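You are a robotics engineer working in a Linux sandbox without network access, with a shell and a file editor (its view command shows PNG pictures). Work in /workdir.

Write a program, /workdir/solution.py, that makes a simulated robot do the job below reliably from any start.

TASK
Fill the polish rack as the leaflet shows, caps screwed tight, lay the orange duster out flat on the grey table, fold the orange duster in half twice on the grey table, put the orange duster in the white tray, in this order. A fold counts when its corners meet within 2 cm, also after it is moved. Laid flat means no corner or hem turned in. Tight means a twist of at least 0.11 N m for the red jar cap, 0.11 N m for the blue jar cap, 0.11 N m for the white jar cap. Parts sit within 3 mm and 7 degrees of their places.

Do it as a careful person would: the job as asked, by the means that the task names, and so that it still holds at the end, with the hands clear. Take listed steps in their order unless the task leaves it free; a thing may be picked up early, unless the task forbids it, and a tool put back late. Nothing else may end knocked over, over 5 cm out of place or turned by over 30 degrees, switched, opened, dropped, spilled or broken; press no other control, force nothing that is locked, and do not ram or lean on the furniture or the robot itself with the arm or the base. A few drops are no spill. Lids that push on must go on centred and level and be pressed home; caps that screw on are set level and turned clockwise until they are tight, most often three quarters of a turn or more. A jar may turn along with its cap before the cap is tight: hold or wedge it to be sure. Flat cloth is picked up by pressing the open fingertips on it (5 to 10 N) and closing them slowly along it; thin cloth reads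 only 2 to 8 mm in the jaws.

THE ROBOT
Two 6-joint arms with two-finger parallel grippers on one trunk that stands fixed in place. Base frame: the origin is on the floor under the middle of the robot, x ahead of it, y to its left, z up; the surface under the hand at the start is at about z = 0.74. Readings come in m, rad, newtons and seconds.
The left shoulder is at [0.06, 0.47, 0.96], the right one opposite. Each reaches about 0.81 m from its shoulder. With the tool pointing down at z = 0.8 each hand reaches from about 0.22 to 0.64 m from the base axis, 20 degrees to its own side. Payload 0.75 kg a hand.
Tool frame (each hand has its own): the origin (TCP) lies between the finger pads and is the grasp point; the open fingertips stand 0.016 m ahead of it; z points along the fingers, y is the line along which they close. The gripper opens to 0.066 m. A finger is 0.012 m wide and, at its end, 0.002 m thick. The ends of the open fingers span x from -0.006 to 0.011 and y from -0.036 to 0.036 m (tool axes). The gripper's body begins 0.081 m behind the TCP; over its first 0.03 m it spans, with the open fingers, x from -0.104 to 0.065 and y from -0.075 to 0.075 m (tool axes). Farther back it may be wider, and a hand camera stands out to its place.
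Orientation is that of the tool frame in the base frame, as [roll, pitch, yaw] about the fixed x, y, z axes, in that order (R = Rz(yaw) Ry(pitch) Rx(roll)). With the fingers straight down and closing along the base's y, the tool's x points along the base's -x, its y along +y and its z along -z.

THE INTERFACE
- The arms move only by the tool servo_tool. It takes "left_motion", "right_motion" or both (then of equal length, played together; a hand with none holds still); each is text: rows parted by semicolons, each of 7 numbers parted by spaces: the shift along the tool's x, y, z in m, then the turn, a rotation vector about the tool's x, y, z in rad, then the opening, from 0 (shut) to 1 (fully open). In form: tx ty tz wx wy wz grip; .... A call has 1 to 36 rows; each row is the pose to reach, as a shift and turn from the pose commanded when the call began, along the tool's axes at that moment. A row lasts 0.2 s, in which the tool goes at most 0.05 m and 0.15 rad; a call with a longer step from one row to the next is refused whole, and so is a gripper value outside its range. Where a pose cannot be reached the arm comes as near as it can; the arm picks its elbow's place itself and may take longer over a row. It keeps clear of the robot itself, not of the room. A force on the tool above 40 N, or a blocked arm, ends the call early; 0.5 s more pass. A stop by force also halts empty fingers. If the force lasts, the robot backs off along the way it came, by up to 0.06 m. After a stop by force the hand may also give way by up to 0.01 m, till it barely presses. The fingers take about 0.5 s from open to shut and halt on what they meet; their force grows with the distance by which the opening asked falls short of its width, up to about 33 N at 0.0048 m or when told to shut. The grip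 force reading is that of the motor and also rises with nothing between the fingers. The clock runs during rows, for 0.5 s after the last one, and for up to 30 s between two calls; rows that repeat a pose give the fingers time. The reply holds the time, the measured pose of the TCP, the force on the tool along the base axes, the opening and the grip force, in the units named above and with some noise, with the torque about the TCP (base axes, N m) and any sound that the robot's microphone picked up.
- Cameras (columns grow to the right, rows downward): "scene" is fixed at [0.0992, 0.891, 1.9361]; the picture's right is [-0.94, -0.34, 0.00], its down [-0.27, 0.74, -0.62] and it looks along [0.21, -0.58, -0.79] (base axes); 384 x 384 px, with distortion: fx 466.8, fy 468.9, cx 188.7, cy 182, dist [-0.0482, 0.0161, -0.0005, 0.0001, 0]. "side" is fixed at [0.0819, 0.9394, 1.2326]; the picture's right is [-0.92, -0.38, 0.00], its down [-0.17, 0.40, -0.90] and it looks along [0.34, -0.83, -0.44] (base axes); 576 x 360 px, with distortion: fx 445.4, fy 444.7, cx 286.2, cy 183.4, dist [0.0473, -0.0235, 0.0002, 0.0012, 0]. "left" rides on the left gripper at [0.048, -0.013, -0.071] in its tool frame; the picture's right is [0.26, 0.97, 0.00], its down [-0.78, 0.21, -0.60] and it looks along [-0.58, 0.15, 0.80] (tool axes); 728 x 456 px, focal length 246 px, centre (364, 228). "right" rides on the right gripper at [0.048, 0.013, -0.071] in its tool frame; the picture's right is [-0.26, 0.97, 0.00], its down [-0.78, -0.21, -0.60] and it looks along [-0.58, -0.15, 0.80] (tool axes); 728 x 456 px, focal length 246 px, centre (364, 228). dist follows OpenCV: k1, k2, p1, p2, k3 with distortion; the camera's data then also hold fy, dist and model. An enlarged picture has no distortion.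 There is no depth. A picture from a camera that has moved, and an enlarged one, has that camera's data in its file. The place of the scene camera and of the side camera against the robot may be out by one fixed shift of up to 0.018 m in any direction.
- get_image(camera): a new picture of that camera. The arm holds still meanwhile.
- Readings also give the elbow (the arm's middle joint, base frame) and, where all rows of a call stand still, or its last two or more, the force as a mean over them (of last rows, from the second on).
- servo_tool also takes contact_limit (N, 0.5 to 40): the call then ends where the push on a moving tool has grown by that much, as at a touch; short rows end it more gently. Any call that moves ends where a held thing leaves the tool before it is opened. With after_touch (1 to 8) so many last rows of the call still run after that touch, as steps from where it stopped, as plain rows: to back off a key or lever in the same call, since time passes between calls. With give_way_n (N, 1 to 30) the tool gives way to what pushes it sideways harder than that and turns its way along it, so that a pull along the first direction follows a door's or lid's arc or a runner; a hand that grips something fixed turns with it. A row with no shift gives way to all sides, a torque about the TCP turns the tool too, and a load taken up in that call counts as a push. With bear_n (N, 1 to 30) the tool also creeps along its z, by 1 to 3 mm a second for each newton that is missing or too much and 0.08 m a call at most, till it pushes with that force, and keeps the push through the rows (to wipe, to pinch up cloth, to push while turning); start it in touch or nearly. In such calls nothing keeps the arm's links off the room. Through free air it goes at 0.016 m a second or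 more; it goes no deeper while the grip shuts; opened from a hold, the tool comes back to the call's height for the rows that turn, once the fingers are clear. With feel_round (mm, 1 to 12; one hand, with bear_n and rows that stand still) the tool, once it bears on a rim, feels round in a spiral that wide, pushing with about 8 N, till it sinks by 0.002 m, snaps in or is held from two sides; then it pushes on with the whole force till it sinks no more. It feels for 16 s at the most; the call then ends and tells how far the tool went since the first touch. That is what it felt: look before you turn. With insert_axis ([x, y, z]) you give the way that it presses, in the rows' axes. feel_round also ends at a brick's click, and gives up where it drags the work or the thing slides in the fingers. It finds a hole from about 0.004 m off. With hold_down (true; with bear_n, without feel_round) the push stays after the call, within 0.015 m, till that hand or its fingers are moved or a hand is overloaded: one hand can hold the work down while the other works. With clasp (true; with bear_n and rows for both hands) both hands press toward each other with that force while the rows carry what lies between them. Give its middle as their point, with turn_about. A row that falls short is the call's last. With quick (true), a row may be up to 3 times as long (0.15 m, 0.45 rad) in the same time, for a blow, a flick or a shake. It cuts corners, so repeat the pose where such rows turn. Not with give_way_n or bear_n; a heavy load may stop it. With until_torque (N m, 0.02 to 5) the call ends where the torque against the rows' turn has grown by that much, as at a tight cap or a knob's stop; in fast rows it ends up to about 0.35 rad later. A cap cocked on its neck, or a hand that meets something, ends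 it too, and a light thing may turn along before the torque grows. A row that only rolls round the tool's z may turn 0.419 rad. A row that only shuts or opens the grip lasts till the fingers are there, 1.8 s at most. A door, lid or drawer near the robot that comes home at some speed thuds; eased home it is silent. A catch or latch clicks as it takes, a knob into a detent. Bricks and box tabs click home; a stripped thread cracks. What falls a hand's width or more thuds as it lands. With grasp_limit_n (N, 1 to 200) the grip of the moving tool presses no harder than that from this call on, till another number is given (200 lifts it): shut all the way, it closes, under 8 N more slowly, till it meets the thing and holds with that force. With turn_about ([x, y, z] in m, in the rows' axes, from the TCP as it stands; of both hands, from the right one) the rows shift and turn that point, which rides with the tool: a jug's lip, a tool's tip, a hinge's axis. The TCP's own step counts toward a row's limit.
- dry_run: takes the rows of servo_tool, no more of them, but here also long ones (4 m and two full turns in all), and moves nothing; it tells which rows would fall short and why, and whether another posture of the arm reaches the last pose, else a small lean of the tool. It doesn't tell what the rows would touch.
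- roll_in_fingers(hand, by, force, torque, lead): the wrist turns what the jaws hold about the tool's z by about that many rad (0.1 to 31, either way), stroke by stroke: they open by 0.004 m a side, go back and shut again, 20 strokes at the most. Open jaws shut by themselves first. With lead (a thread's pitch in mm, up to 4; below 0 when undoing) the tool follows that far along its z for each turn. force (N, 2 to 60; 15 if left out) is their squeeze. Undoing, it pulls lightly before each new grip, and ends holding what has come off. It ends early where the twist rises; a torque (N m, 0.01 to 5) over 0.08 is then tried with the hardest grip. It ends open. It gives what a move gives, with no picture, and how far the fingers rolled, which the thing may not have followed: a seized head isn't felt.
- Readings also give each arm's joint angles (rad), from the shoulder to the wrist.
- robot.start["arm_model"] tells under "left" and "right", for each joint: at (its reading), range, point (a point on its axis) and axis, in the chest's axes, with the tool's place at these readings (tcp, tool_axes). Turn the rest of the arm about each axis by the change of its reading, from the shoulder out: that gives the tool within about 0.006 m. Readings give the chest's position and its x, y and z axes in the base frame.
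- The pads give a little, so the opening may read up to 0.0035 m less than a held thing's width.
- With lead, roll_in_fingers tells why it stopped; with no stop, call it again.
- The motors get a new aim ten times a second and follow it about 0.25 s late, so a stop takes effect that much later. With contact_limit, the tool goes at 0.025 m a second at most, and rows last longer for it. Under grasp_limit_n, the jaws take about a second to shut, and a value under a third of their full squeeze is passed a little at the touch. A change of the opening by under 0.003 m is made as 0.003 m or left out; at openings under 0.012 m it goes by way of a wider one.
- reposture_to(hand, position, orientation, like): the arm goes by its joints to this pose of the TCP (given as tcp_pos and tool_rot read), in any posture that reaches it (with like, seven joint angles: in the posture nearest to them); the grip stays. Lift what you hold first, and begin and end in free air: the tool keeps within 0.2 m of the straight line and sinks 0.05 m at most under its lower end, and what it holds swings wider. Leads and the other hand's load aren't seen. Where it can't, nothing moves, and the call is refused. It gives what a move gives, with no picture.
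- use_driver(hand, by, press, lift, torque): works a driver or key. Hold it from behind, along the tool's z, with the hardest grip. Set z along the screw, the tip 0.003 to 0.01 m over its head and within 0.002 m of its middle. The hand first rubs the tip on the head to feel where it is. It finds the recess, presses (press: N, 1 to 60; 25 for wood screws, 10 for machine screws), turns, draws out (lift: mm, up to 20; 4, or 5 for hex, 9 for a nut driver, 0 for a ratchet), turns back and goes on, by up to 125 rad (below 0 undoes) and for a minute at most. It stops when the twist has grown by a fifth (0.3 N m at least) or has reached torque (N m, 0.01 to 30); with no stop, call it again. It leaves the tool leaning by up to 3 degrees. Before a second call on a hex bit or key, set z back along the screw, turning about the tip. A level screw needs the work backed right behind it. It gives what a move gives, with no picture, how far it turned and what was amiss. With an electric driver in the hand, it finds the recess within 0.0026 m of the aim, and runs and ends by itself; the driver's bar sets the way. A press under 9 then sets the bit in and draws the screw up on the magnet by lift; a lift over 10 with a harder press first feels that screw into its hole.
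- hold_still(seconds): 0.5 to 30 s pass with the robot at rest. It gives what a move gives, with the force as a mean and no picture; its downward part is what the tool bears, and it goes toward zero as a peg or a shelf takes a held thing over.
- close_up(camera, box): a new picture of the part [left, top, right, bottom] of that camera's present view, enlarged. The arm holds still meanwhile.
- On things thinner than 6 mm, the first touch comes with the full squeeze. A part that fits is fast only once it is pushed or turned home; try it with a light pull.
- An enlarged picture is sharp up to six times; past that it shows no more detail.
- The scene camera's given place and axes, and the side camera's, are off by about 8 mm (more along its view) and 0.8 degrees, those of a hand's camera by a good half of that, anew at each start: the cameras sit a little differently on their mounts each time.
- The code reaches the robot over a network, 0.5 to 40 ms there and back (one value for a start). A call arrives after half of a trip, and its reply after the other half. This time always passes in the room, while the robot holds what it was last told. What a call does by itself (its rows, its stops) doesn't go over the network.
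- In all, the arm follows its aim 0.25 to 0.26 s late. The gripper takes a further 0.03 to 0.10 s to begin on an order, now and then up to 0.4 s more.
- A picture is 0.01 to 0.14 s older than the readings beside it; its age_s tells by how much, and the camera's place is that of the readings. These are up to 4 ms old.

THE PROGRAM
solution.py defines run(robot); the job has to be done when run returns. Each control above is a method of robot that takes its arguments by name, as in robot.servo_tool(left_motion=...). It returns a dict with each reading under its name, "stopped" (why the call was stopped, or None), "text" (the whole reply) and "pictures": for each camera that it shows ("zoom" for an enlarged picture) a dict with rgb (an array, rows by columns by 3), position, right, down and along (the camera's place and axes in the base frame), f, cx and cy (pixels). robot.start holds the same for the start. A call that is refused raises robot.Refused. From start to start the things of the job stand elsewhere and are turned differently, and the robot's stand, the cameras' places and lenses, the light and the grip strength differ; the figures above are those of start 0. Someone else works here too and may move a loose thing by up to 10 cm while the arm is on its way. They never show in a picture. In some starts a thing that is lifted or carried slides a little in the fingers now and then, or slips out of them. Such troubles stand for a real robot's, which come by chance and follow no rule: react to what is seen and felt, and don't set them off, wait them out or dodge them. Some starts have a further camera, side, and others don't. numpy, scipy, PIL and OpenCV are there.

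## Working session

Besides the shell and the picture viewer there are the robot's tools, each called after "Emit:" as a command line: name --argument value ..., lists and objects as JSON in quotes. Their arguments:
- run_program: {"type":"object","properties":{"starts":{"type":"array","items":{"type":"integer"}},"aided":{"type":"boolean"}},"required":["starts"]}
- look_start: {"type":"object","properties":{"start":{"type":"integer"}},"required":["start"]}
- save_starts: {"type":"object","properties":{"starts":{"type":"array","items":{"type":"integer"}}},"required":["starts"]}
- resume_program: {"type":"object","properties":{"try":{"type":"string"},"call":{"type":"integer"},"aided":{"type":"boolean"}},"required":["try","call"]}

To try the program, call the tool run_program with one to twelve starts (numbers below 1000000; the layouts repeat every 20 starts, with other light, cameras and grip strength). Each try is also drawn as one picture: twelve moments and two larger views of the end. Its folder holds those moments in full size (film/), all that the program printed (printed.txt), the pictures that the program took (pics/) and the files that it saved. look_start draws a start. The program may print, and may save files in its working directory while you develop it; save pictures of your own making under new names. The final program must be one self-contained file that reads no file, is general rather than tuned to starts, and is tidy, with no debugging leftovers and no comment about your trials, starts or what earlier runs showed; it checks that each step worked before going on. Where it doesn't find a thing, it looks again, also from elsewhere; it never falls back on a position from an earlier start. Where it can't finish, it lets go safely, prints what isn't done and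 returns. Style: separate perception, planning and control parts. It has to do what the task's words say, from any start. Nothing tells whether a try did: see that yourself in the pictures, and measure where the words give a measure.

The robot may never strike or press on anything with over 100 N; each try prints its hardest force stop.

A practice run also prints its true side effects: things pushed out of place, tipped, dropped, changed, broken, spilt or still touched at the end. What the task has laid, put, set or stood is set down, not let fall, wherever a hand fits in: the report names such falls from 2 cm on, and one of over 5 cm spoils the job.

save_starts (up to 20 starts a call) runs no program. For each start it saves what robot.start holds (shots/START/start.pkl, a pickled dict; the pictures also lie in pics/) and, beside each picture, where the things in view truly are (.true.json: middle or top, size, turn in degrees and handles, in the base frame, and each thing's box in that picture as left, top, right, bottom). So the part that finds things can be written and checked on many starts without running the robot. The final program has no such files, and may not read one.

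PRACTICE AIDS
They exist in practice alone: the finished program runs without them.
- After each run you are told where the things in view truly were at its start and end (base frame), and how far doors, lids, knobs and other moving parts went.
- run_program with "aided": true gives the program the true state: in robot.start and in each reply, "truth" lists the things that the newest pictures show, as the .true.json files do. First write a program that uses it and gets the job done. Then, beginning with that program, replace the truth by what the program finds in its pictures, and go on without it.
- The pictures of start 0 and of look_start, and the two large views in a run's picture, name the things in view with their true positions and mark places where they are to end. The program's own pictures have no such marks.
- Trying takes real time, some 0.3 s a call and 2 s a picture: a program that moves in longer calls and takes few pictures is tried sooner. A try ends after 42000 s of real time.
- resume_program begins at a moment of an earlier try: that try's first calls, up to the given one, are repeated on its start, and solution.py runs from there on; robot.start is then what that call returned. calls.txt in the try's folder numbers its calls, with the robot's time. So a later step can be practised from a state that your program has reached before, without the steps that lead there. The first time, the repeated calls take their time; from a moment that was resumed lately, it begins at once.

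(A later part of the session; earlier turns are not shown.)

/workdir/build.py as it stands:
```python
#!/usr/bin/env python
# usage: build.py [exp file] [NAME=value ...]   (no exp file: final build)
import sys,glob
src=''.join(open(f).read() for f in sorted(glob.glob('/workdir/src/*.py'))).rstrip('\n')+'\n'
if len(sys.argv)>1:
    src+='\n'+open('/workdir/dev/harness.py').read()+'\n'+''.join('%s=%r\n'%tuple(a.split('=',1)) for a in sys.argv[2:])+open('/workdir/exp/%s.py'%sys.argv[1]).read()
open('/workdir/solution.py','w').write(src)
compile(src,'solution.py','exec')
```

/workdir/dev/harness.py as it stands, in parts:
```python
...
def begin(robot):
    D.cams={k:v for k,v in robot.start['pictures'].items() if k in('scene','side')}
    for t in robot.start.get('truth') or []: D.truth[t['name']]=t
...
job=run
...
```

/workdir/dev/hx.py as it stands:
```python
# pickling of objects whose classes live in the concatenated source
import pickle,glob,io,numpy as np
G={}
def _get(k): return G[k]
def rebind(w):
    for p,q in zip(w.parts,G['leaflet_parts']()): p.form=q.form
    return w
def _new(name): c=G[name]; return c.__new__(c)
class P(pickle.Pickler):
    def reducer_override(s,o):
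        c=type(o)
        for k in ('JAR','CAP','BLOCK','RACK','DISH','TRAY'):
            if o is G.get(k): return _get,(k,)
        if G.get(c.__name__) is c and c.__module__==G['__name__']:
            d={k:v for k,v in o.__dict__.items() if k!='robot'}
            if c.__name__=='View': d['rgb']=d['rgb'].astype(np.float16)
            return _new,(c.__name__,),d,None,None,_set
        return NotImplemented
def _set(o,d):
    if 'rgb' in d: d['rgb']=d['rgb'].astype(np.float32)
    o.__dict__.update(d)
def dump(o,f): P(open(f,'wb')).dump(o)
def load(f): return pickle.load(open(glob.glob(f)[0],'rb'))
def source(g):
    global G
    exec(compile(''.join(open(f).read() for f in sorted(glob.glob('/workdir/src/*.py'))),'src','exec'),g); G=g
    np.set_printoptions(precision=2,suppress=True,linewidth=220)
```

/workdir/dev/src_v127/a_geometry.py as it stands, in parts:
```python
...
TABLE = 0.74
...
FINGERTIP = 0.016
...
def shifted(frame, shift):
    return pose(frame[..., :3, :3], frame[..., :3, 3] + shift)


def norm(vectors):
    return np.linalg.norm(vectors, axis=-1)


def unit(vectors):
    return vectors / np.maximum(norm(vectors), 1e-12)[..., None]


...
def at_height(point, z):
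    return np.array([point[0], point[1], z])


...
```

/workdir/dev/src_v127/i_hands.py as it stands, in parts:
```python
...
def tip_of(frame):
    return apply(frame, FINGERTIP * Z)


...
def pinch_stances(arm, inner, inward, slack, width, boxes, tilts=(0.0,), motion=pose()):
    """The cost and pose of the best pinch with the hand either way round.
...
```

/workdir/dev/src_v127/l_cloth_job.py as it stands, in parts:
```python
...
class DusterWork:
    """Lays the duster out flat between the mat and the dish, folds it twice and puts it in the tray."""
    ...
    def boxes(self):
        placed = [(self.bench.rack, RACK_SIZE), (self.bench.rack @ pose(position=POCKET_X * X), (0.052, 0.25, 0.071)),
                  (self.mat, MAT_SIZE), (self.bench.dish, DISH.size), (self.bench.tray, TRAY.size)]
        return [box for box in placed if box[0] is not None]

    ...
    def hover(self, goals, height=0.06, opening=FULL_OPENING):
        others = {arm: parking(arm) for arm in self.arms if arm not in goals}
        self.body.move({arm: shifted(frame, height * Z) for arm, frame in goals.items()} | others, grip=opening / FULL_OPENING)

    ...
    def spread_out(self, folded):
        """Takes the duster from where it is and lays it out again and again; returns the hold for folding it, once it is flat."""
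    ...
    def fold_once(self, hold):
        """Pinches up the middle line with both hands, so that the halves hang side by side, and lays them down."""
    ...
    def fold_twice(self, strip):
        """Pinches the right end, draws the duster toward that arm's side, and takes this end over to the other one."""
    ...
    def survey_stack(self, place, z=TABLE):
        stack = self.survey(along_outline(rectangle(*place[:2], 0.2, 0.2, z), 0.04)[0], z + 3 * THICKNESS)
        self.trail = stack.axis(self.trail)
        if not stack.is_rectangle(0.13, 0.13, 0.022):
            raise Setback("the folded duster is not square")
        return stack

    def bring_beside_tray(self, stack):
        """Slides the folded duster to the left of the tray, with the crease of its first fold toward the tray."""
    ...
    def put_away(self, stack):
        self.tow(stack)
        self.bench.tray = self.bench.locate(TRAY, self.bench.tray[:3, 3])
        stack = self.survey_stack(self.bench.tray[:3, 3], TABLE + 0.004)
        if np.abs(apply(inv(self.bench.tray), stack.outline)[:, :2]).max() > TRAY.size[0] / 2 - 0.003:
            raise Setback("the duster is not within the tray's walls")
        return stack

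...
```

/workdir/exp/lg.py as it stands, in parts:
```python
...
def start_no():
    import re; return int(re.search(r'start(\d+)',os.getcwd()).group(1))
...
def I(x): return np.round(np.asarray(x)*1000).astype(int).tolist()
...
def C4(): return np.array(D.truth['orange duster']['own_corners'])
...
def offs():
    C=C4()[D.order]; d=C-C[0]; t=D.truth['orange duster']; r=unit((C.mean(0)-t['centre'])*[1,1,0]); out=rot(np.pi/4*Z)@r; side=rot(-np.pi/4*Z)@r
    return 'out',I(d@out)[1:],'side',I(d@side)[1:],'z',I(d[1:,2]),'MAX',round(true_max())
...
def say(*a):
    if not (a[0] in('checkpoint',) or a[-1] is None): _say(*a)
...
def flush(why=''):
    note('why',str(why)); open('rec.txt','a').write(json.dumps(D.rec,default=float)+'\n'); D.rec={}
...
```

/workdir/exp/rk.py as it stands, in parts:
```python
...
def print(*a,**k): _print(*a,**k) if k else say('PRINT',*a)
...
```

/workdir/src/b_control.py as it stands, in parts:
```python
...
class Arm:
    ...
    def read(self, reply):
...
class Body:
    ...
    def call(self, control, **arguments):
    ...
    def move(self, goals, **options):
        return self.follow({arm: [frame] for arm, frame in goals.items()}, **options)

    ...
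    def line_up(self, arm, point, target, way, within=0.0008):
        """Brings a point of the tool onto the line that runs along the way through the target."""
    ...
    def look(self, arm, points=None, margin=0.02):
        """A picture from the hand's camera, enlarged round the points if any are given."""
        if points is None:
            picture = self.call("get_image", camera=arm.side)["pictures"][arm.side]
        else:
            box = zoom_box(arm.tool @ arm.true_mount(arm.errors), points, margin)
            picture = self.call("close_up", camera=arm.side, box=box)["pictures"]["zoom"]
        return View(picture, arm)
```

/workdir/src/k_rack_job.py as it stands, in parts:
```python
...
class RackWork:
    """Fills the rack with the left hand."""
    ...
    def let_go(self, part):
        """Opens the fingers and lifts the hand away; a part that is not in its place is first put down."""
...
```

```bash
cd /workdir && cat exp/lg.py dev/t65.py; cat exp/k1.py | head -50; ls runs/126_start63[2-6]/ck* runs/124*/ck* | head -40; time python3 dev/t90.py '126*' "stage=='tow' and true<19.5"
```

```text
# compact logging of the whole job
import json
def start_no():
    import re; return int(re.search(r'start(\d+)',os.getcwd()).group(1))
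_print=print
def print(*a,**k): _print(*a,**k) if k else say('PRINT',*a)
def I(x): return np.round(np.asarray(x)*1000).astype(int).tolist()
def fl(F): return '%s y%.0f'%(mm(F[:2,3]),dg(bearing(F[:3,0])))
def describe(T): return 'y%.0f l%.0f>%.0f'%(dg(yaw_of(T)),dg(norm(lean_of(T))),dg(bearing(T[:3,2])))
def C4(): return np.array(D.truth['orange duster']['own_corners'])
def ordered(C): c=C.mean(0); return C[[np.argmax((C-c)@d) for d in ([1,1,0],[1,-1,0],[-1,1,0],[-1,-1,0])]]
_Spread=Spread.__init__
def _init(s,views,*a,**k): _Spread(s,views,*a,**k); D.views=views
Spread.__init__=_init
for kv in globals().get('P','').split(','):
    if kv: globals()[kv.split('=')[0]]=float(kv.split('=')[1])
D.order=None; D.stage='spread'; D.rec={}
def has_truth(): return 'orange duster' in D.truth
def label():
    C=C4(); o=np.argsort(-C[:,1]); L=sorted(o[:2],key=lambda i:C[i,2]); R=sorted(o[2:],key=lambda i:C[i,2]); return [L[0],L[1],R[1],R[0]]
def label_flat():
    C=C4(); c=C.mean(0); return [int(np.argmax((C-c)@d)) for d in ([-1,1,0],[1,1,0],[1,-1,0],[-1,-1,0])]
def true_max(): C=C4(); return 1000*norm((C[:,None]-C)[...,:2]).max()
def offs():
    C=C4()[D.order]; d=C-C[0]; t=D.truth['orange duster']; r=unit((C.mean(0)-t['centre'])*[1,1,0]); out=rot(np.pi/4*Z)@r; side=rot(-np.pi/4*Z)@r
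    return 'out',I(d@out)[1:],'side',I(d@side)[1:],'z',I(d[1:,2]),'MAX',round(true_max())
def note(key,value): D.rec[key]=value
def note_truth(key):
    if has_truth(): note(key,dict(n=D.n,C=C4()[D.order].tolist(),centre=list(D.truth['orange duster']['centre'])))
def _sv(sp,w,*a,**k):
    hx.dump((D.views,C4() if has_truth() else None,w,D.stage,D.order,a),'v/%04ds.spr'%D.n); c=sp.centre; h={'spread':.2,'f1':.16}.get(D.stage,.11)
    chart_png(D.views,sp,c[:2]-h,c[:2]+h,sp.outline[0,2]); r=(D.stage,'a%.2f'%(sp.area/SIDE**2))
    if D.stage=='spread':
        if has_truth(): D.order=label_flat(); note_truth('flat')
        return r+((I(sp.spans()),) if sp.area>.93*SIDE**2 else ())
    if not has_truth(): return r+(I(sp.spans()),)
    note_truth(D.stage)
    if D.stage=='f1': C=C4()[D.order]; return r+('L',I(C[1]-C[0]),'R',I(C[2]-C[3]))
    return r+offs()
watch('survey',lambda *a,**k:_sv(*a,**k),DusterWork)
def stage(name,tag,ck=None):
    f=getattr(DusterWork,name)
    def g(w,*a):
        D.stage=tag
        if ck: w.sp=a[0] if a else None; w.order=D.order; checkpoint('%s%d'%(ck,D.n),w)
        return f(w,*a)
    setattr(DusterWork,name,g)
_say=say
def say(*a):
    if not (a[0] in('checkpoint',) or a[-1] is None): _say(*a)
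stage('spread_out','spread','sp'); stage('fold_once','f1','flat'); stage('fold_twice','f2','strip'); stage('bring_beside_tray','shove','stack'); stage('tow','tow','staged')
def _pin(r,w,G,*a):
    o=[float(mm(x.opening)) for x in G]; note('pinch_'+D.stage,o); note('pose_'+D.stage,[describe(x.tool) for x in G]); return o
watch('pinch',_pin,DusterWork)
watch('slide',lambda r,w,p,f,g:(p.name,I((g-f)[:2,3]),'miss',I((r-g)[:2,3])),DusterWork)
watch('far_left_corner',lambda r,w,e:(note_truth('held'),note('target',[r[0].tolist(),r[1].tolist()]),I(r[0]-e)[:2],round(dg(bearing(r[1]))),float(mm(w.right.opening)))[2:],DusterWork)
watch('make_room',lambda r,w:(I([w.edge,w.mat[1,3]-.145]),'front',I(w.front[:2]),'dish',fl(w.homes[0]),'tray',fl(w.homes[1])),DusterWork)
_oot=DusterWork.open_on_table
def _o(w,aw,*a):
    if D.stage!='spread': note('end_'+D.stage,[(describe(x.tool),I(tip_of(x.tool)-TABLE*Z),float(mm(x.opening))) for x in aw])
    _oot(w,aw,*a)
DusterWork.open_on_table=_o
def seat_line(w,p):
    if not D.truth: return None
    if p.form is not CAP: e=seat_error(p); return p.name[:6],e[0],round(wrap(e[1],90)),e[2]
    t=D.truth[p.name.replace('cap','jar cap')]; j=D.truth[p.pocket+' compound jar']; return p.name[:5],mm(np.subtract(t['centre'],j['centre'])),t['tilt']
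_put=RackWork.put_in
def _pi(w,p):
    checkpoint('part%d'%D.n,w); _put(w,p); D.seats=getattr(D,'seats',[])+[seat_line(w,p)]
    if p is w.parts[-1]: say('SEATS',D.seats)
RackWork.put_in=_pi
class Cap(BaseException): pass
_cl=Body.call
def _capped(s,control,**kw):
    if time.time()-D.t0>60*globals().get('MINUTES',100) and D.stage=='spread' or time.time()-D.t0>60*globals().get('MINUTES',100)+600: raise Cap()
    r=_cl(s,control,**kw)
    for a in s.arms:
        q=r.get(a.side+'_joint angles')
        if q is not None and (np.abs(np.array(q)[JOINTS]-a.joints).max()>.15 or q[5]<.1): say('JOINTS',a.side,q,a.joints)
    return r
Body.call=_capped
def flush(why=''):
    note('why',str(why)); open('rec.txt','a').write(json.dumps(D.rec,default=float)+'\n'); D.rec={}
_lg=layer_gap
def layer_gap(views,c,o):
    g=_lg(views,c,o); t=unit(rot(-np.pi/4*Z)@o); hx.dump((list(zip((20,110),views)),C4()[D.order] if has_truth() else None,c,t,D.stage),'v/%04di.ins'%D.n)
    say('GAP',D.stage,'%.1f'%(1000*g),'true %.1f'%true_max() if has_truth() else ''); note('gap_'+D.stage,min(99,1000*g)); return g
"""corner gate against the truth: t65.py RUNGLOB [condition for pictures]"""
import sys,glob,pickle,os; sys.path.insert(0,'/workdir/dev')
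import hx; hx.source(globals())
np.set_printoptions(precision=1,suppress=True,linewidth=200)
CF='/tmp/ends.pkl'; CACHE=pickle.load(open(CF,'rb')) if os.path.exists(CF) and 'new' not in sys.argv else {}
_he=hem_ends
def hem_ends(v,c,o):
    k=tuple(v.eye.round(6))
    if k not in CACHE: CACHE[k]=_he(v,c,o)
    return CACHE[k]
def width(P): return 1000*norm((P[:,None]-P)[...,:2]).max(initial=0)
def both(V,c,t):
    vs=[V[20],V[110]]; o=t+np.cross(Z,t); S=[hem_ends(v,c,o) for v in vs]; return layer_corners(vs,S),max(width(r[l>.6]) for r,l in S)
def items(pat):
    for f in sorted(glob.glob('/workdir/runs/%s/v/*.ins'%pat)):
        V,C,c,t,stage=hx.load(f); V=dict(V)
        if C is not None and 20 in V and 110 in V: yield f[14:17]+'.'+f[23:26]+':'+f[-9:-5],V,C,c,t,stage
def pic(v,c,t,P,txt):
    o=t+np.cross(Z,t); ac=unit(np.cross(Z,v.eye-c)); ac*=np.sign(ac@o); axes=.00025*np.array([ac,-Z]); org=c-[160,160]@axes; pts=org+np.mgrid[:280,:280].T@axes
    im=np.ascontiguousarray((255*np.clip(v.colours(pts)/v.white()*.7,0,1)**.7).astype(np.uint8)[...,::-1]); n=np.cross(ac,Z)
    def px(Q): r=Q-v.eye; Q=v.eye+r*((c-v.eye)@n/(r@n)); return tuple((axes@(Q-org)/.00025**2).astype(int))
    for r,p in zip(*hem_ends(v,c,o)):
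        if p>.1: q=px(v.eye+r); cv2.circle(im,q,6,(0,255,0)); cv2.putText(im,'%d'%(p*100),(q[0]+8,q[1]+4),0,.35,(0,0,0))
    for Q in P: cv2.circle(im,px(Q),2,(255,0,0),-1)
    cv2.putText(im,txt,(3,12),0,.4,(255,255,255)); return im
if __name__=='__main__':
    rows=[]; ims=[]
    for name,V,C,c,t,stage in items(sys.argv[1]):
        P,w=both(V,c,t); n=len(P); true=width(C); est=max(width(P),w); rows.append((stage,n,true,est,name))
        if len(sys.argv)>2 and sys.argv[2]!='new' and eval(sys.argv[2]): ims+=[pic(V[20],c,t,P,'%s %.0f/%.0f n%d'%(name,true,est,n)),pic(V[110],c,t,P,stage)]
    pickle.dump(CACHE,open(CF,'wb'))
    for st in('shove','tow'):
        for n in range(5):
            r=[x for x in rows if x[0]==st and x[1]==n]
            if r: print(st,n,len(r),' '.join('%.0f:%+.1f%s'%(x[2],x[3]-x[2],'(%s)'%x[4] if abs(x[3]-x[2])>2 and min(x[2:4])<21 else '') for x in sorted(r,key=lambda x:x[2]) if min(x[2:4])<23))
    if ims:
        print(len(ims)//2); ims=ims[-18:]
        while len(ims)%6: ims.append(ims[0]*0)
        cv2.imwrite('/workdir/view/m.png',np.vstack([np.hstack(ims[i:i+6]) for i in range(0,len(ims),6)]))
# pushing the corners that stand out with the side of the shut fingers
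exec(open('/workdir/exp/lg.py').read())
_lc=layer_corners
def layer_corners(*a): D.corners=_lc(*a); return D.corners
def full(w):
    C=C4()[D.order]; o=np.cross(Z,w.trail); return 'abs',I((C[0]-D.c0)@np.array([o,w.trail,Z]).T),*offs()
def jog(w,point,inward,depth,tilt=.45):
    for arm in sorted(w.arms,key=lambda a:norm(a.shoulder-point)):
        try: options=pinch_stances(arm,at_height(point-.012*inward,TABLE+.003),inward,0,0,w.boxes(),(tilt,)); break
        except Setback: pass
    f=min(options,key=lambda o:o[0])[1]; say(arm.side,describe(f))
    w.hover({arm:f},.05,0); w.body.move({arm:f},speed=.06,rest=1); w.body.line_up(arm,FINGERTIP*Z,tip_of(f),inward,.0015)
    for d in depth:
        w.body.move({arm:shifted(f,(.009+d)*inward)},speed=.03,rest=1); at=I(tip_of(arm.tool)-tip_of(f)); w.body.look(arm); say(' in',d,at,*full(w))
        w.body.move({arm:f},speed=.03,rest=3); w.body.look(arm); say(' off',*full(w))
    w.hover({arm:f},.06)
def main(robot):
    w=restore(robot,RUN,CK); D.order=w.order
    if CK.startswith('flat'):
        stack=w.bring_beside_tray(w.fold_twice(w.fold_once(w.sp))); w.corner_gap(stack,.35); w.corners=D.corners; stack.chart=stack.mask=None; w.sp=stack; checkpoint('gate',w)
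    stack=w.sp; D.stage='shove'; D.c0=C4()[D.order][0]; o=np.cross(Z,w.trail); say(I((w.corners-w.corners[0])@np.array([o,w.trail,Z]).T),*full(w))
    jog(w,w.corners[np.argmax(w.corners@o)]-.005*w.trail,-o,[.004,.008,.012,.016,.022])
    w.corner_gap(stack,.35)
runs/124_start620/ck_sp1171.pkl
runs/124_start620/ck_sp175.pkl
runs/124_start620/ck_sp385.pkl
runs/124_start620/ck_sp555.pkl
runs/124_start620/ck_sp895.pkl
runs/124_start620/ck_sp91.pkl
runs/124_start621/ck_sp1077.pkl
runs/124_start621/ck_sp1217.pkl
runs/124_start621/ck_sp279.pkl
runs/124_start621/ck_sp392.pkl
runs/124_start621/ck_sp541.pkl
runs/124_start621/ck_sp752.pkl
runs/124_start621/ck_sp829.pkl
runs/124_start621/ck_sp880.pkl
runs/124_start621/ck_sp89.pkl
runs/124_start621/ck_sp963.pkl
runs/124_start622/ck_sp1150.pkl
runs/124_start622/ck_sp262.pkl
runs/124_start622/ck_sp359.pkl
runs/124_start622/ck_sp541.pkl
runs/124_start622/ck_sp617.pkl
runs/124_start622/ck_sp76.pkl
runs/124_start622/ck_sp826.pkl
runs/124_start622/ck_sp993.pkl
runs/124_start623/ck_sp1047.pkl
runs/124_start623/ck_sp1151.pkl
runs/124_start623/ck_sp1295.pkl
runs/124_start623/ck_sp147.pkl
runs/124_start623/ck_sp402.pkl
runs/124_start623/ck_sp526.pkl
runs/124_start623/ck_sp631.pkl
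runs/124_start623/ck_sp712.pkl
runs/124_start623/ck_sp72.pkl
runs/124_start623/ck_sp860.pkl
runs/124_start623/ck_sp940.pkl
runs/124_start624/ck_sp1030.pkl
runs/124_start624/ck_sp1121.pkl
runs/124_start624/ck_sp1200.pkl
runs/124_start624/ck_sp158.pkl
runs/124_start624/ck_sp235.pkl
126.632:1674 tow true 15.0 gate 15.5 n4 out [ 2.  2. -4.] side [11. 14.  0.]
126.632:2111 tow true 16.1 gate 15.9 n3 out [ 1. -3. -4.] side [10. 14. -2.]
126.633:0597 tow true 17.8 gate 17.6 n3 out [  2.  -0. -11.] side [10. 13. -1.]
126.633:1486 tow true 17.5 gate 19.4 n3 out [ 3. -6. -4.] side [10. 16.  0.]
126.633:2335 tow true 17.5 gate 17.8 n4 out [6. 8. 5.] side [ 6. 10. -7.]
126.634:1239 tow true 16.6 gate 17.6 n4 out [ 4.  3. -2.] side [ 8.  8. -7.]
126.634:1436 tow true 18.9 gate 18.3 n4 out [  4.  -1. -11.] side [ 9. 11. -4.]
126.634:1687 tow true 19.2 gate 18.0 n4 out [  1.  -4. -13.] side [10. 17. -0.]
126.635:0730 tow true 17.5 gate 17.1 n4 out [ 0. -4. -6.] side [ 7. 14. -4.]
126.635:1131 tow true 17.7 gate 18.4 n3 out [-1. -3. -6.] side [12. 17. -1.]
126.635:1442 tow true 18.1 gate 18.6 n4 out [ 1. -2. -2.] side [ 7. 10. -8.]
126.635:1785 tow true 17.1 gate 16.7 n3 out [2. 4. 1.] side [ 8. 11. -6.]
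126.636:0811 tow true 18.8 gate 19.6 n4 out [  0.   1. -14.] side [ 9. 15.  5.]
126.636:1184 tow true 16.3 gate 16.1 n4 out [ 2.  1. -8.] side [ 9. 12. -1.]
126.636:2179 tow true 15.7 gate 16.4 n4 out [ 5.  4. -2.] side [ 8. 14. -0.]
126.637:0596 tow true 16.3 gate 16.6 n4 out [ 3.  1. -8.] side [11. 12. -1.]
126.637:0728 tow true 19.1 gate 18.3 n4 out [ 1. -1.  1.] side [ 7. 11. -8.]
126.637:0878 tow true 15.2 gate 16.9 n3 out [  0.  -2. -13.] side [15. 14.  7.]
126.637:1223 tow true 18.0 gate 18.1 n4 out [ 1. -5. -3.] side [ 7. 12. -6.]
126.637:1636 tow true 18.2 gate 18.8 n4 out [2. 2. 2.] side [  5.   8. -10.]
126.637:1886 tow true 15.0 gate 15.1 n3 out [4. 7. 1.] side [12. 13.  0.]
126.638:0585 tow true 17.0 gate 16.5 n4 out [ 0. -9. -8.] side [11. 13. -4.]
126.638:0771 tow true 19.0 gate 19.2 n4 out [ 2. -2. -5.] side [ 7. 10. -9.]
126.638:1429 tow true 17.1 gate 17.0 n4 out [ 2. -2. -6.] side [ 8. 11. -6.]
126.638:1787 tow true 18.2 gate 18.3 n4 out [ 1. -6. -7.] side [ 6.  9. -9.]
126.639:1378 tow true 13.6 gate 14.7 n4 out [2. 3. 0.] side [ 6. 12. -1.]
126.639:1755 tow true 19.4 gate 19.8 n4 out [  3.   3. -11.] side [ 8. 14.  0.]
126.639:1911 tow true 17.0 gate inf n3 out [ 2. -5. -5.] side [ 9. 12. -5.]
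126.640:1236 tow true 18.4 gate 16.3 n3 out [ 3. -1. -7.] side [ 8. 15. -2.]
126.640:1510 tow true 18.0 gate 18.4 n4 out [ 5.  6. -6.] side [ 6. 10. -3.]
126.640:1656 tow true 19.2 gate 18.5 n4 out [ 6.  4. -6.] side [ 5. 10. -6.]
126.640:1821 tow true 18.0 gate 18.0 n4 out [-1. -0. -2.] side [ 9. 14. -4.]
126.640:1970 tow true 15.6 gate 13.7 n4 out [-1.  7. -1.] side [13. 14.  3.]
126.640:2324 tow true 18.6 gate 18.1 n3 out [ 6.  6. -7.] side [11. 15.  2.]
126.641:0569 tow true 14.8 gate 15.2 n4 out [  1.  -8. -12.] side [ 5. 12. -2.]
126.641:1114 tow true 15.7 gate 16.0 n4 out [ 2.  1. -4.] side [ 9. 13. -2.]
126.641:1559 tow true 17.0 gate 16.7 n4 out [ 1.  2. -9.] side [12. 15.  3.]
126.641:2279 tow true 19.3 gate 21.1 n3 out [  0.  -8. -12.] side [10. 17.  5.]
126.644:0644 tow true 18.0 gate 18.1 n4 out [ 1. -4. -4.] side [11. 12. -6.]
126.644:1113 tow true 14.1 gate 14.5 n4 out [-2.  9. -5.] side [14.  5.  3.]
126.644:1260 tow true 16.3 gate 15.4 n4 out [6. 8. 7.] side [ 9. 10. -6.]
126.644:1719 tow true 18.0 gate 18.6 n3 out [-0. -7. -5.] side [10. 12. -6.]
126.644:2326 tow true 14.4 gate 13.2 n4 out [4. 6. 2.] side [10. 13.  0.]
126.650:0884 tow true 18.1 gate 18.1 n4 out [-1. -1. -2.] side [ 8. 12. -6.]
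126.650:1060 tow true 17.1 gate 16.7 n4 out [1. 1. 1.] side [ 7.  8. -9.]
126.650:1483 tow true 18.2 gate 19.0 n4 out [3. 6. 7.] side [ 9. 10. -8.]
126.650:1707 tow true 16.4 gate 16.3 n4 out [  2.   1. -10.] side [ 4. 12.  0.]
126.650:1914 tow true 16.1 gate 16.1 n4 out [ 4.  3. -9.] side [12. 11.  2.]
126.650:2116 tow true 19.4 gate 19.1 n4 out [ 3.  1. -1.] side [ 7. 11. -8.]
126.650:2311 tow true 17.5 gate 18.8 n3 out [  0.  -6. -14.] side [10. 13.  1.]
shove 87 good 74 clearly good 58 accepted 56 false acc 0 clearly good rejected 8 of which inf 7
tow 77 good 53 clearly good 40 accepted 45 false acc 0 clearly good rejected 2 of which inf 1
50
real	0m2.511s
user	0m2.458s
sys	0m0.144s
```

View /workdir/view/m.png

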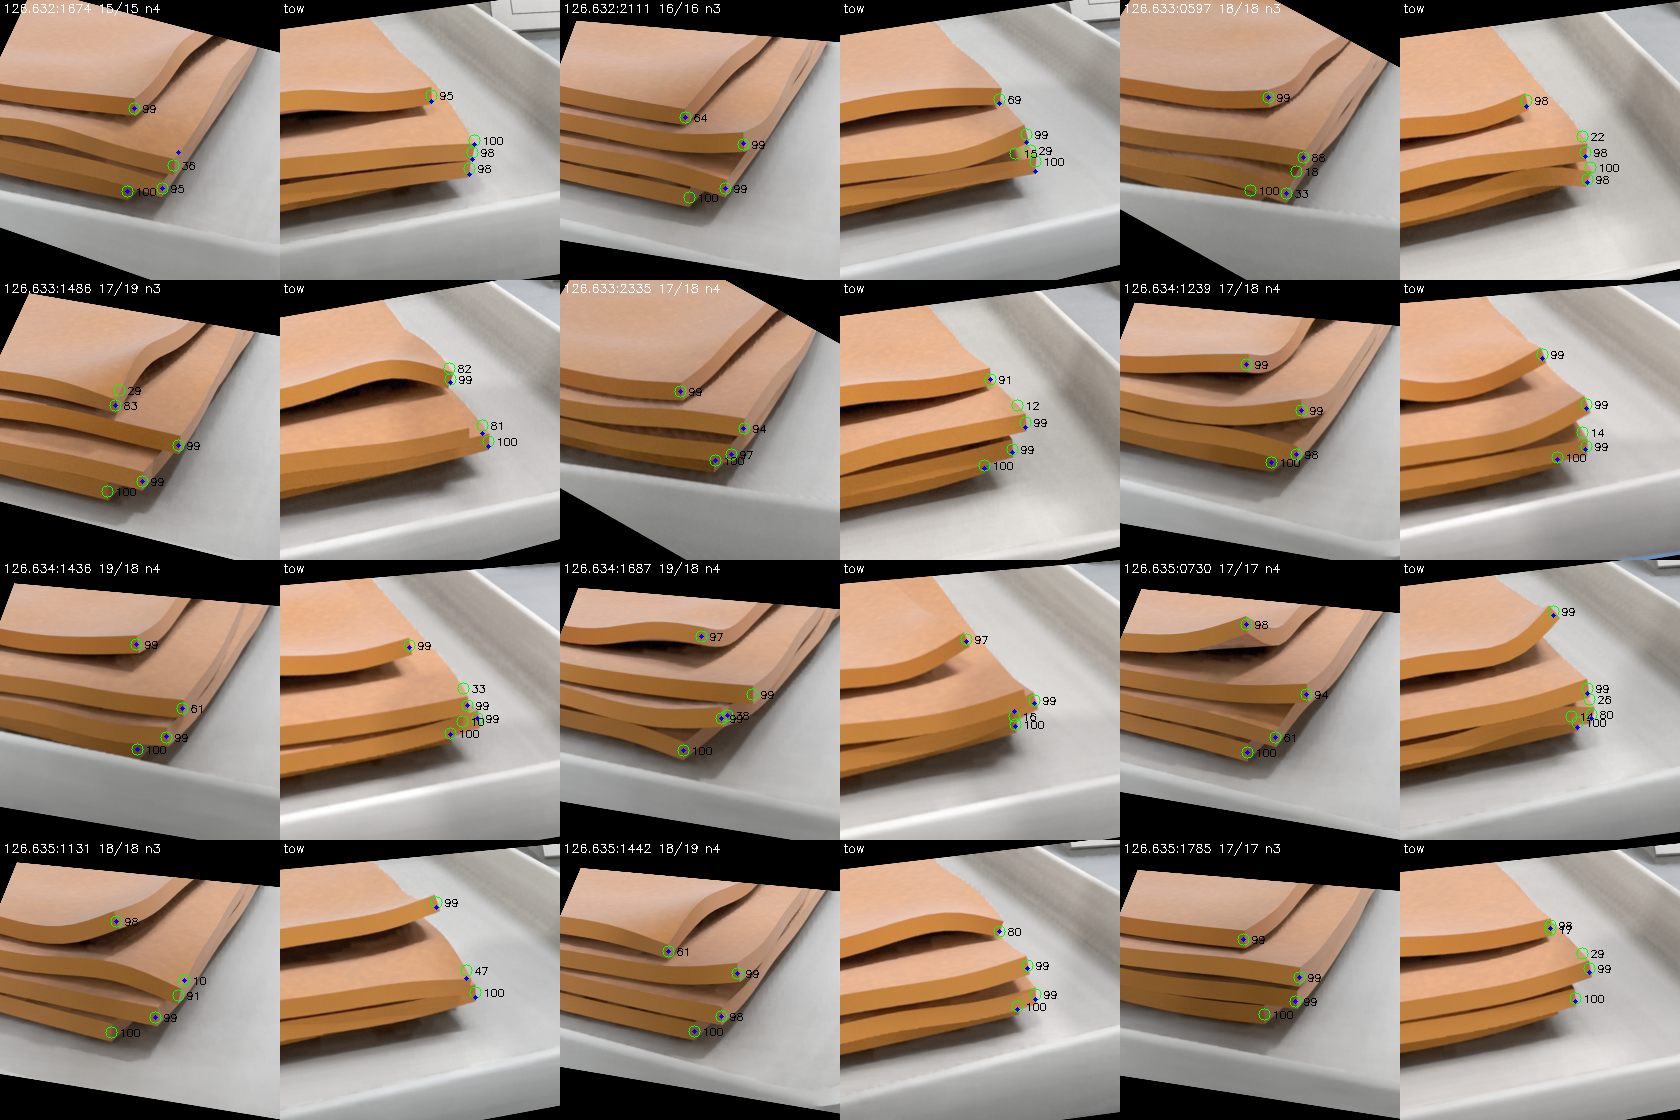

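```bash
cd /workdir && ls -d runs/125*; ls runs/125*/ck*; tail -n 30 runs/125*/out.txt | cut -c1-160 | head -20; python3 - <<'E'
import json,glob,numpy as np,itertools
R={'shove':[],'tow':[]}
for f in glob.glob('/workdir/runs/12[46]*/rec.txt'):
    for l in open(f):
        try: r=json.loads(l)
        except Exception: continue
        if 'tow' in r and 'shove' in r:
            for k in R: R[k].append(np.array(r[k]['C'])*1000)
            if r['tow']['n']<330: print(f[14:26],r['flat']['n'],r['shove']['n'],r['tow']['n'])
def gap(C,n): return np.linalg.norm((C[:,:,None]-C[:,None])[...,:n],axis=-1).max((1,2))
ok=(gap(np.array(R['shove']),2)<19.3)&(gap(np.array(R['tow']),2)<19); print(ok.sum())
for k in R:
    C=np.array(R[k])[ok]; print(k,np.percentile(C[...,2]-740,[10,50,90],axis=0).tolist())
    base=C[:,0,2].min()+np.arange(4)*4.0
    for s in (1,.75,.5,.25,0):
        D=C.copy(); D[...,2]=base+s*(C[...,2]-base); print(' ',s,(gap(D,3)<=20).mean().round(2),np.median(gap(D,3)).round(1))
E
cat src/i_hands.py; sed -n 1,40p exp/r5.py
```

```text
runs/125_start629
runs/125_start629/ck_flat127.pkl
runs/125_start629/ck_gate.pkl
runs/125_start629/ck_stack159.pkl
runs/125_start629/ck_strip142.pkl
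[133 293s/455] pinch [4.1, 3.9]
[142 313s/508] survey ('f1', 'a0.52', 'L', [10, 7, 3], 'R', [0, 6, 17])
[147 328s/550] pinch [8.0]
[151 339s/594] far_left_corner ([22, -17], 87, 6.7)
[159 353s/630] survey ('f2', 'a0.27', 'out', [7, 11, -4], 'side', [11, 10, 12], 'z', [1, 8, 21], 'MAX', 15)
[177 385s/662] slide ('tray', [-32, 13], 'miss', [-2, -2])
[187 408s/712] survey ('shove', 'a0.26', 'out', [5, 10, -5], 'side', [9, 9, 9], 'z', [2, 9, 22], 'MAX', 15)
[195 422s/725] GAP shove 16.5 true 15.1
[195 422s/725] [[0, 0, 0], [10, 1, -19], [16, -1, -13]] abs [0, 0, 0] out [5, 10, -5] side [9, 9, 9] z [2, 9, 22] MAX 15
[195 422s/725] right y83 l26>6
[201 430s/735]  in 0.004 [12, 0, -2] abs [0, 0, 0] out [5, 8, -5] side [9, 9, 9] z [2, 9, 22] MAX 13
[203 432s/740]  off abs [0, 0, 0] out [5, 9, -5] side [9, 9, 9] z [2, 9, 22] MAX 14
[205 433s/743]  in 0.008 [16, -3, -1] abs [-1, 0, 0] out [6, 6, -5] side [9, 9, 10] z [3, 9, 21] MAX 11
[207 435s/747]  off abs [0, 0, 0] out [6, 8, -5] side [10, 9, 9] z [2, 8, 22] MAX 13
[209 436s/751]  in 0.012 [19, -2, 0] abs [-3, 0, 0] out [5, 5, -3] side [9, 9, 10] z [2, 9, 21] MAX 10
[211 438s/756]  off abs [-1, 0, 0] out [6, 8, -5] side [10, 9, 10] z [3, 9, 22] MAX 13
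[213 440s/760]  in 0.016 [24, -3, 1] abs [-7, 1, 0] out [4, 4, -3] side [8, 7, 9] z [2, 9, 31] MAX 9
[215 442s/766]  off abs [-4, 1, 0] out [7, 8, -4] side [9, 7, 10] z [3, 9, 22] MAX 13
[217 444s/770]  in 0.022 [29, -3, 2] abs [-11, 1, 0] out [3, 3, -5] side [9, 8, 9] z [3, 9, 35] MAX 11
[219 446s/776]  off abs [-7, 2, 0] out [5, 8, -5] side [9, 7, 11] z [4, 9, 22] MAX 14
124_start627 219 287 306
124_start626 141 214 233
47
shove [[3.0, 3.0, 12.0, 21.0], [3.0, 7.0, 17.0, 25.0], [3.0, 10.0, 22.0, 30.4]]
  1 0.13 24.1
  0.75 0.26 22.0
  0.5 0.53 19.9
  0.25 0.81 18.4
  0 0.91 17.5
tow [[7.0, 10.0, 17.0, 25.0], [7.0, 12.0, 21.0, 27.0], [7.399999999999999, 14.399999999999999, 26.0, 33.0]]
  1 0.13 23.0
  0.75 0.21 21.4
  0.5 0.49 20.0
  0.25 0.81 18.7
  0 0.94 18.0
# The hand as boxes in the tool's frame: the rail, the camera, the bracket, the wrist and the fingers' roots.
HAND = np.array([[[-40, -78, -125], [40, 78, -81]], [[30, -30, -110], [66, 30, -65]], [[-112, -35, -180], [-30, 35, -95]],
                 [[-45, -45, -260], [45, 45, -125]], [[-16, -55, -81], [16, 55, -30]]]) / 1000
HAND_SKIN = np.array([low + (high - low) * [a, b, c] for low, high in HAND for a in np.linspace(0, 1, 4)
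                      for b in np.linspace(0, 1, 4) for c in (0, 0.5, 1) if {0, 1} & {a, b}])
LEANS = 0.08 * np.array([[a, b, 0] for a in range(-14, 15) for b in range(-14, 15) if np.hypot(a, b) <= 14])
UPRIGHT = np.zeros(3)
STAND = (pose(), (0.35, 1.3, 0.855))


def tip_of(frame):
    return apply(frame, FINGERTIP * Z)


def yaw_of(frame):
    return bearing(-turning(frame[:3, 2], -Z) @ frame[:3, 0])


def lean_of(frame):
    """A level vector that points the way the fingers lean and is as long as the lean's angle."""
    return unit(frame[:3, 2] * [1, 1, 0]) * angle_between(frame[:3, 2], -Z)


def at_tip(tip, yaw, lean):
    """The pose with the fingertips at a point, or a stack of such poses for a stack of leans."""
    turn = Rotation.from_rotvec(np.cross(lean, Z)).as_matrix() @ downward(yaw)
    return pose(turn, tip - FINGERTIP * turn[..., 2])


def within_reach(arm, point):
    """The point, or else the nearest one that the arm can hold its fingertips at."""
    outward = (point - arm.shoulder) * [1, 1, 0]
    return point - unit(outward) * max(0, norm(outward) - np.interp(point[2], [TABLE, TABLE + 0.2, TABLE + 0.4], [0.67, 0.75, 0.71]))


def easy_yaw(arm, yaw, point):
    """The yaw nearest to the given one that leaves the wrist plenty of roll at a point."""
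    return arm.bearing_to(point) + np.clip(wrap(yaw - arm.bearing_to(point)), -1.7, 1.7)


def usable(arm, frames, boxes):
    """Which poses are in reach, with the wrist well bent and the hand clear of the robot's stand, the table and the boxes."""
    good = arm.reaches(frames, 0.08, 2.6) & (arm.solve(frames)[:, 4] > 0.3)
    skin = HAND_SKIN @ frames[good, :3, :3].swapaxes(1, 2) + frames[good, None, :3, 3]
    good[good] = (skin[..., 2].min(axis=1) > TABLE + 0.004) & (clearance(skin, [STAND, *boxes]) > 0.005)
    return good


def low_vantage(arm, target, azimuth, boxes, lowest=0.4):
    """A pose from which the camera looks at a point from one side, from as low as it can; None if there is none."""
    eye, in_sight = arm.true_mount(arm.errors)[:3, 3], sight_test(arm)
    leans = LEANS[norm(LEANS) < 0.5]
    turns = np.vstack([at_tip(Z, azimuth + np.pi + swing, leans)[:, :3, :3] for swing in (0, -0.2, 0.2)])
    turns = turns[np.argsort(turns[:, 2, 2], kind="stable")]
    for elevation, distance in itertools.product(np.arange(lowest, 0.8, 0.1), (0.21, 0.17, 0.26)):
        place = target + distance * (np.cos(elevation) * heading(azimuth) + np.sin(elevation) * Z)
        frames = pose(turns, place - turns @ eye)
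        for frame in frames[usable(arm, frames, boxes) & arm.reaches(frames) & arm.reaches(shifted(frames, 0.06 * Z))]:
            fingers = apply(frame, hand_points(FULL_OPENING))
            if (fingers[:, 2].min() > TABLE + 0.02 and clearance(fingers, boxes) > 0.012
                    and in_sight(frame, target + rounded_box(0.04, 0.04, 0.025, 0.002)).all()):
                return frame
    return None


def fences(arm, tips):
    """As boxes, the space that is nearer to the other hand's fingertips than to this one's."""
    spans = [(tip, at_height(tip - tips[arm], 0)) for other, tip in tips.items() if other is not arm]
    return [(pose(rot(bearing(span) * Z), at_height(tip, 0)), (norm(span) + 0.012, 2, 2)) for tip, span in spans]


def plan_way(arm, start, waypoints, obstacles):
    """The cost and joint route of the smoothest way through close waypoints, leaning as nearly as wished."""
    costs, routes, former = np.zeros(1), arm.solve(start)[None, None], np.zeros((1, 3))
    for (tip, yaw, lean), boxes in zip(waypoints, obstacles):
        extras = LEANS[norm(lean + LEANS) < 1.2]
        frames = at_tip(within_reach(arm, tip), yaw, lean + extras)
        good = usable(arm, frames, boxes)
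        if not good.any():
            return np.inf, None
        joints, extras = arm.solve(frames[good]), extras[good]
        steps = np.abs(joints[:, None, 3:] - routes[:, -1, 3:])
        totals = costs + 4 * norm(extras[:, None] - former) ** 2 + 0.5 * steps[..., 0] ** 2 + 20 * np.maximum(steps.max(axis=2) - 0.6, 0) ** 2
        costs = totals.min(axis=1) + (5 if tip[2] < TABLE + 0.05 else 1) * norm(extras) ** 2 + 4 * np.maximum(0.55 - joints[:, 4], 0) ** 2
        routes, former = np.hstack([routes[totals.argmin(axis=1)], joints[:, None]]), extras
    return costs.min(), routes[costs.argmin(), 1:]


def plan_ways(starts, ways, boxes):
    """Each arm's cost and joint route from its starting pose through its waypoints, with the hands in step and apart.

    A waypoint is a place for the fingertips, a yaw and the lean that is wished there.
    """
    table = np.array([[np.hstack(waypoint) for waypoint in [(tip_of(start), yaw_of(start), lean_of(start)), *ways[arm]]]
                      for arm, start in starts.items()])
    table[..., 3] = np.unwrap(table[..., 3])
    steps = np.diff(table, axis=1)
    counts = np.maximum(norm(steps[..., :3]) / 0.045, norm(steps[..., 3:]) / 0.3).max(axis=0).astype(int) + 1
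    progress = np.concatenate([k + np.arange(1, count + 1) / count for k, count in enumerate(counts)])
    table = interp1d(np.arange(len(counts) + 1), table, axis=1)(progress)
    tips = [dict(zip(starts, places)) for places in table[..., :3].swapaxes(0, 1)]
    return {arm: plan_way(arm, starts[arm], [(row[:3], row[3], row[4:]) for row in rows], [boxes + fences(arm, now) for now in tips])
            for arm, rows in zip(starts, table)}


def pinch_stances(arm, inner, inward, slack, width, boxes, tilts=(0.0,), motion=pose()):
    """The cost and pose of the best pinch with the hand either way round.

    One fingertip is at `inner` and the other outward of it, give or take `slack`. A tilt makes the fingers point inward.
    The hand must be able to come from above, and to make the given motion afterwards.
    """
    leans, slopes = np.array(list(itertools.product(np.arange(-0.6, 0.95, 0.1), tilts))).T
    found = {}
    for stray, half in itertools.product(np.unique(np.linspace(-slack, slack, 9)), (-np.pi / 2, np.pi / 2)):
        closing = heading(bearing(inward) + stray)
        tip, yaw = inner - width / 2 * closing, bearing(closing) + half
        frames = at_tip(tip, yaw, np.outer(leans, heading(yaw)) + np.outer(slopes, closing))
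        good = usable(arm, frames, boxes) & arm.reaches(motion @ frames) & arm.reaches(shifted(frames, 0.06 * Z))
        if good.any() and clearance([inner, inner - width * closing], boxes) > 0.014:
            costs = 0.6 * stray ** 2 + 0.5 * leans ** 2 + 2 * np.abs(slopes - tilts[0]) + 0.03 * arm.solve(frames)[:, 5] ** 2
            found.setdefault(half, []).extend(zip(costs[good], frames[good]))
    if not found:
        raise Setback(f"the {arm.side} hand cannot pinch at {np.round(inner, 2)}")
    return [min(options, key=lambda option: option[0]) for options in found.values()]


def choose_hold(options, legs_from, boxes):
    """Picks one of each arm's (cost, pose) options, counting in the legs of waypoints that the hands have to go from there."""
    best = {}
    for k in range(max(map(len, options.values()))):
        choice = {arm: own[k % len(own)] for arm, own in options.items()}
        starts = {arm: frame for arm, (_, frame) in choice.items()}
        ways = {arm: [waypoint for leg in legs_from(starts) for waypoint in leg[arm]] for arm in starts}
        for arm, (cost, _) in plan_ways(starts, ways, boxes).items():
            if choice[arm][0] + 0.2 * cost < best.get(arm, (10.0,))[0]:
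                best[arm] = choice[arm][0] + 0.2 * cost, starts[arm]
    if len(best) < len(options):
        raise Setback("no hold would let the hands go their way")
    return {arm: best[arm][1] for arm in options}


# no rack; first folds with random pinches, and several lays within each hold
exec(open('/workdir/exp/lg.py').read())
SOFT=float(globals().get('SOFT',110)); MINUTES=SOFT+5
RackWork.fill=lambda w:None
DusterWork.put_back=lambda w:None
_boxes=DusterWork.boxes
rng=np.random.default_rng(start_no()+5); ROLL=0
_rh=DusterWork.ridge_hold
def ridge_hold(w,sp):
    global RIDGE_SKEW,RIDGE_WIDTH,ROLL
    for _ in range(2):
        RIDGE_WIDTH=rng.choice([.038,.046,.054,.062]); d=rng.choice([.008,.012,.016]); RIDGE_SKEW=d/RIDGE_WIDTH; ROLL=rng.choice([-.2,0,.2])
        h=_rh(w,sp)
        if h: note('par',[RIDGE_WIDTH*1000,d*1000,ROLL]); return h
DusterWork.ridge_hold=ridge_hold
def LR(w,key):
    w.body.look(w.right); C=C4()[D.order]; D.rec.setdefault('lays',[]).append((key,C.tolist(),[float(mm(a.opening)) for a in w.arms])); say(key,'L',I(C[1]-C[0]),'R',I(C[2]-C[3]))
def vary(lay,kind,s):
    out={}
    for a in lay:
        e=lay[a][-1][0]; way=[]
        for p,y,l in lay[a]:
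            x=p[0]-e[0]
            if kind=='twist': y=y+.3*s
            if kind=='slant': p=p+(.3*s*x-.02*s)*Y
            if kind=='incline': p=p+(.02*s*a.sense+.01)*min(1,x/.11)*Z
            if kind=='tilt': l=l+.25*s*Y
            if kind=='span': p=p-a.sense*(.003 if s>0 else -.008)*Y
            way.append((p,y,l))
        if kind=='drag': way=[(p-.015*s*Y,y,l) for p,y,l in way[:-2]]+[(p+.02*s*Y,y,l) for p,y,l in way[-3:]]
        out[a]=[(way[0][0]+.016*Z,*way[0][1:])]+way
    return out
def again(w):
    for attempt in range(60):
        hold=w.spread_out(attempt>0); D.stage='f1'; say('par',np.round(D.rec['par'],3).tolist())
        try:
            crease=w.crease_place(); st=w.pinch(hold,RIDGE_WIDTH,.005,.012,-RIDGE_SKEW+ROLL); lift,lay=ridge_legs(crease,st); w.carry([lift],.1); LR(w,'hang')
            for kind in rng.choice(['twist','slant','incline','tilt','span','drag'],2,replace=False):
                s=rng.choice([-1,1]); way=vary(lay,kind,s)
                if any(r is None for _,r in plan_ways({a:a.tool for a in way},way,w.boxes()).values()): say('no way',kind,s); continue
```

```bash
cd /workdir && cat > exp/p1.py <<'E'
# no rack; firm presses on the corners of the folded duster
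exec(open('/workdir/exp/lg.py').read())
SOFT=float(globals().get('SOFT',18)); MINUTES=SOFT+3
RackWork.fill=lambda w:None
DusterWork.put_back=lambda w:None
rng=np.random.default_rng(start_no()+5)
def d3(): C=C4(); return round(1000*norm(C[:,None]-C).max())
def show(w,arm,*tag):
    w.body.call('get_image',camera=arm.side); o=offs(); say(*tag,'z',I(C4()[D.order][:,2]-TABLE),o[1],o[3],'MAX',o[-1],'3D',d3()); D.rec.setdefault('pats',[]).append((D.stage,tag[0],C4()[D.order].tolist()))
def press(w,point,z,tag,slide=0,during=False):
    o=unit(w.trail+np.cross(Z,w.trail))
    for arm in sorted(w.arms,key=lambda a:norm(a.shoulder-point)):
        try: options=pinch_stances(arm,at_height(point,z),o,.4,0,w.boxes()[:4]); break
        except Setback: pass
    f=min(options,key=lambda o:o[0])[1]
    if norm(tip_of(arm.tool)-point)>.07: w.hover({arm:f},.07,0)
    w.body.move({arm:shifted(f,(D.floor+.036-z)*Z)},speed=.1,rest=1); w.body.line_up(arm,FINGERTIP*Z,tip_of(f),-Z,.0015); f0=arm.force[2]
    w.body.move({arm:f},speed=.05,rest=2,pressing=True)
    if slide: f=shifted(f,slide*o); w.body.move({arm:f},speed=.03,rest=1,pressing=True)
    at=I(tip_of(arm.tool)-at_height(tip_of(f),TABLE)),round(arm.force[2]-f0)
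    if during: show(w,arm,'  on')
    w.body.move({arm:shifted(f,(D.floor+.05-z)*Z)},speed=.06,rest=2); show(w,arm,tag,at)
def pats(w,floor,kind):
    D.floor=floor; o=unit(w.trail+np.cross(Z,w.trail)); c=lambda k:C4()[D.order][k]; show(w,w.right,'before',kind)
    if kind==0:
        for h in (8,0,-8): press(w,c(3)-.007*o,floor+h/1000,'tip%d'%h,during=h<5)
        press(w,c(2)-.006*o,floor-.003,'third',during=True); press(w,c(3)-.025*o,floor,'inside')
    elif kind==1:
        press(w,c(3)-.025*o,floor,'inside',during=True); press(w,c(2)-.006*o,floor-.003,'third'); press(w,c(3)-.012*o,floor-.003,'mid'); press(w,c(3)-.004*o,floor-.003,'end',during=True)
    else:
        press(w,c(3)-.04*o,floor+.011,'stroke11',.05); press(w,c(3)-.03*o,floor+.004,'stroke4',.026); press(w,c(3)-.007*o,floor-.004,'tip-4')
def again(w):
    for attempt in range(40):
        hold=w.spread_out(attempt>0); kind=(start_no()+attempt)%3
        try:
            stack=w.bring_beside_tray(w.fold_twice(w.fold_once(hold))); pats(w,TABLE,kind)
            w.put_away(w.survey_stack(stack.centre)); pats(w,TABLE+.004,kind); flush('done')
        except Setback as e: say('FAIL',D.stage,e); flush(e); w.let_go()
        if time.time()-D.t0>60*SOFT: return True
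DusterWork.fold_and_put_away=again
def main(robot):
    begin(robot)
    try: job(robot)
    except Cap: say('cap')
E
rm -rf runs/100_*/v runs/111_*/v; ./build.py p1 SOFT=16; sync; df -h . | tail -1
```

```text
/dev/vda        252G   40G   42G  49% /
```

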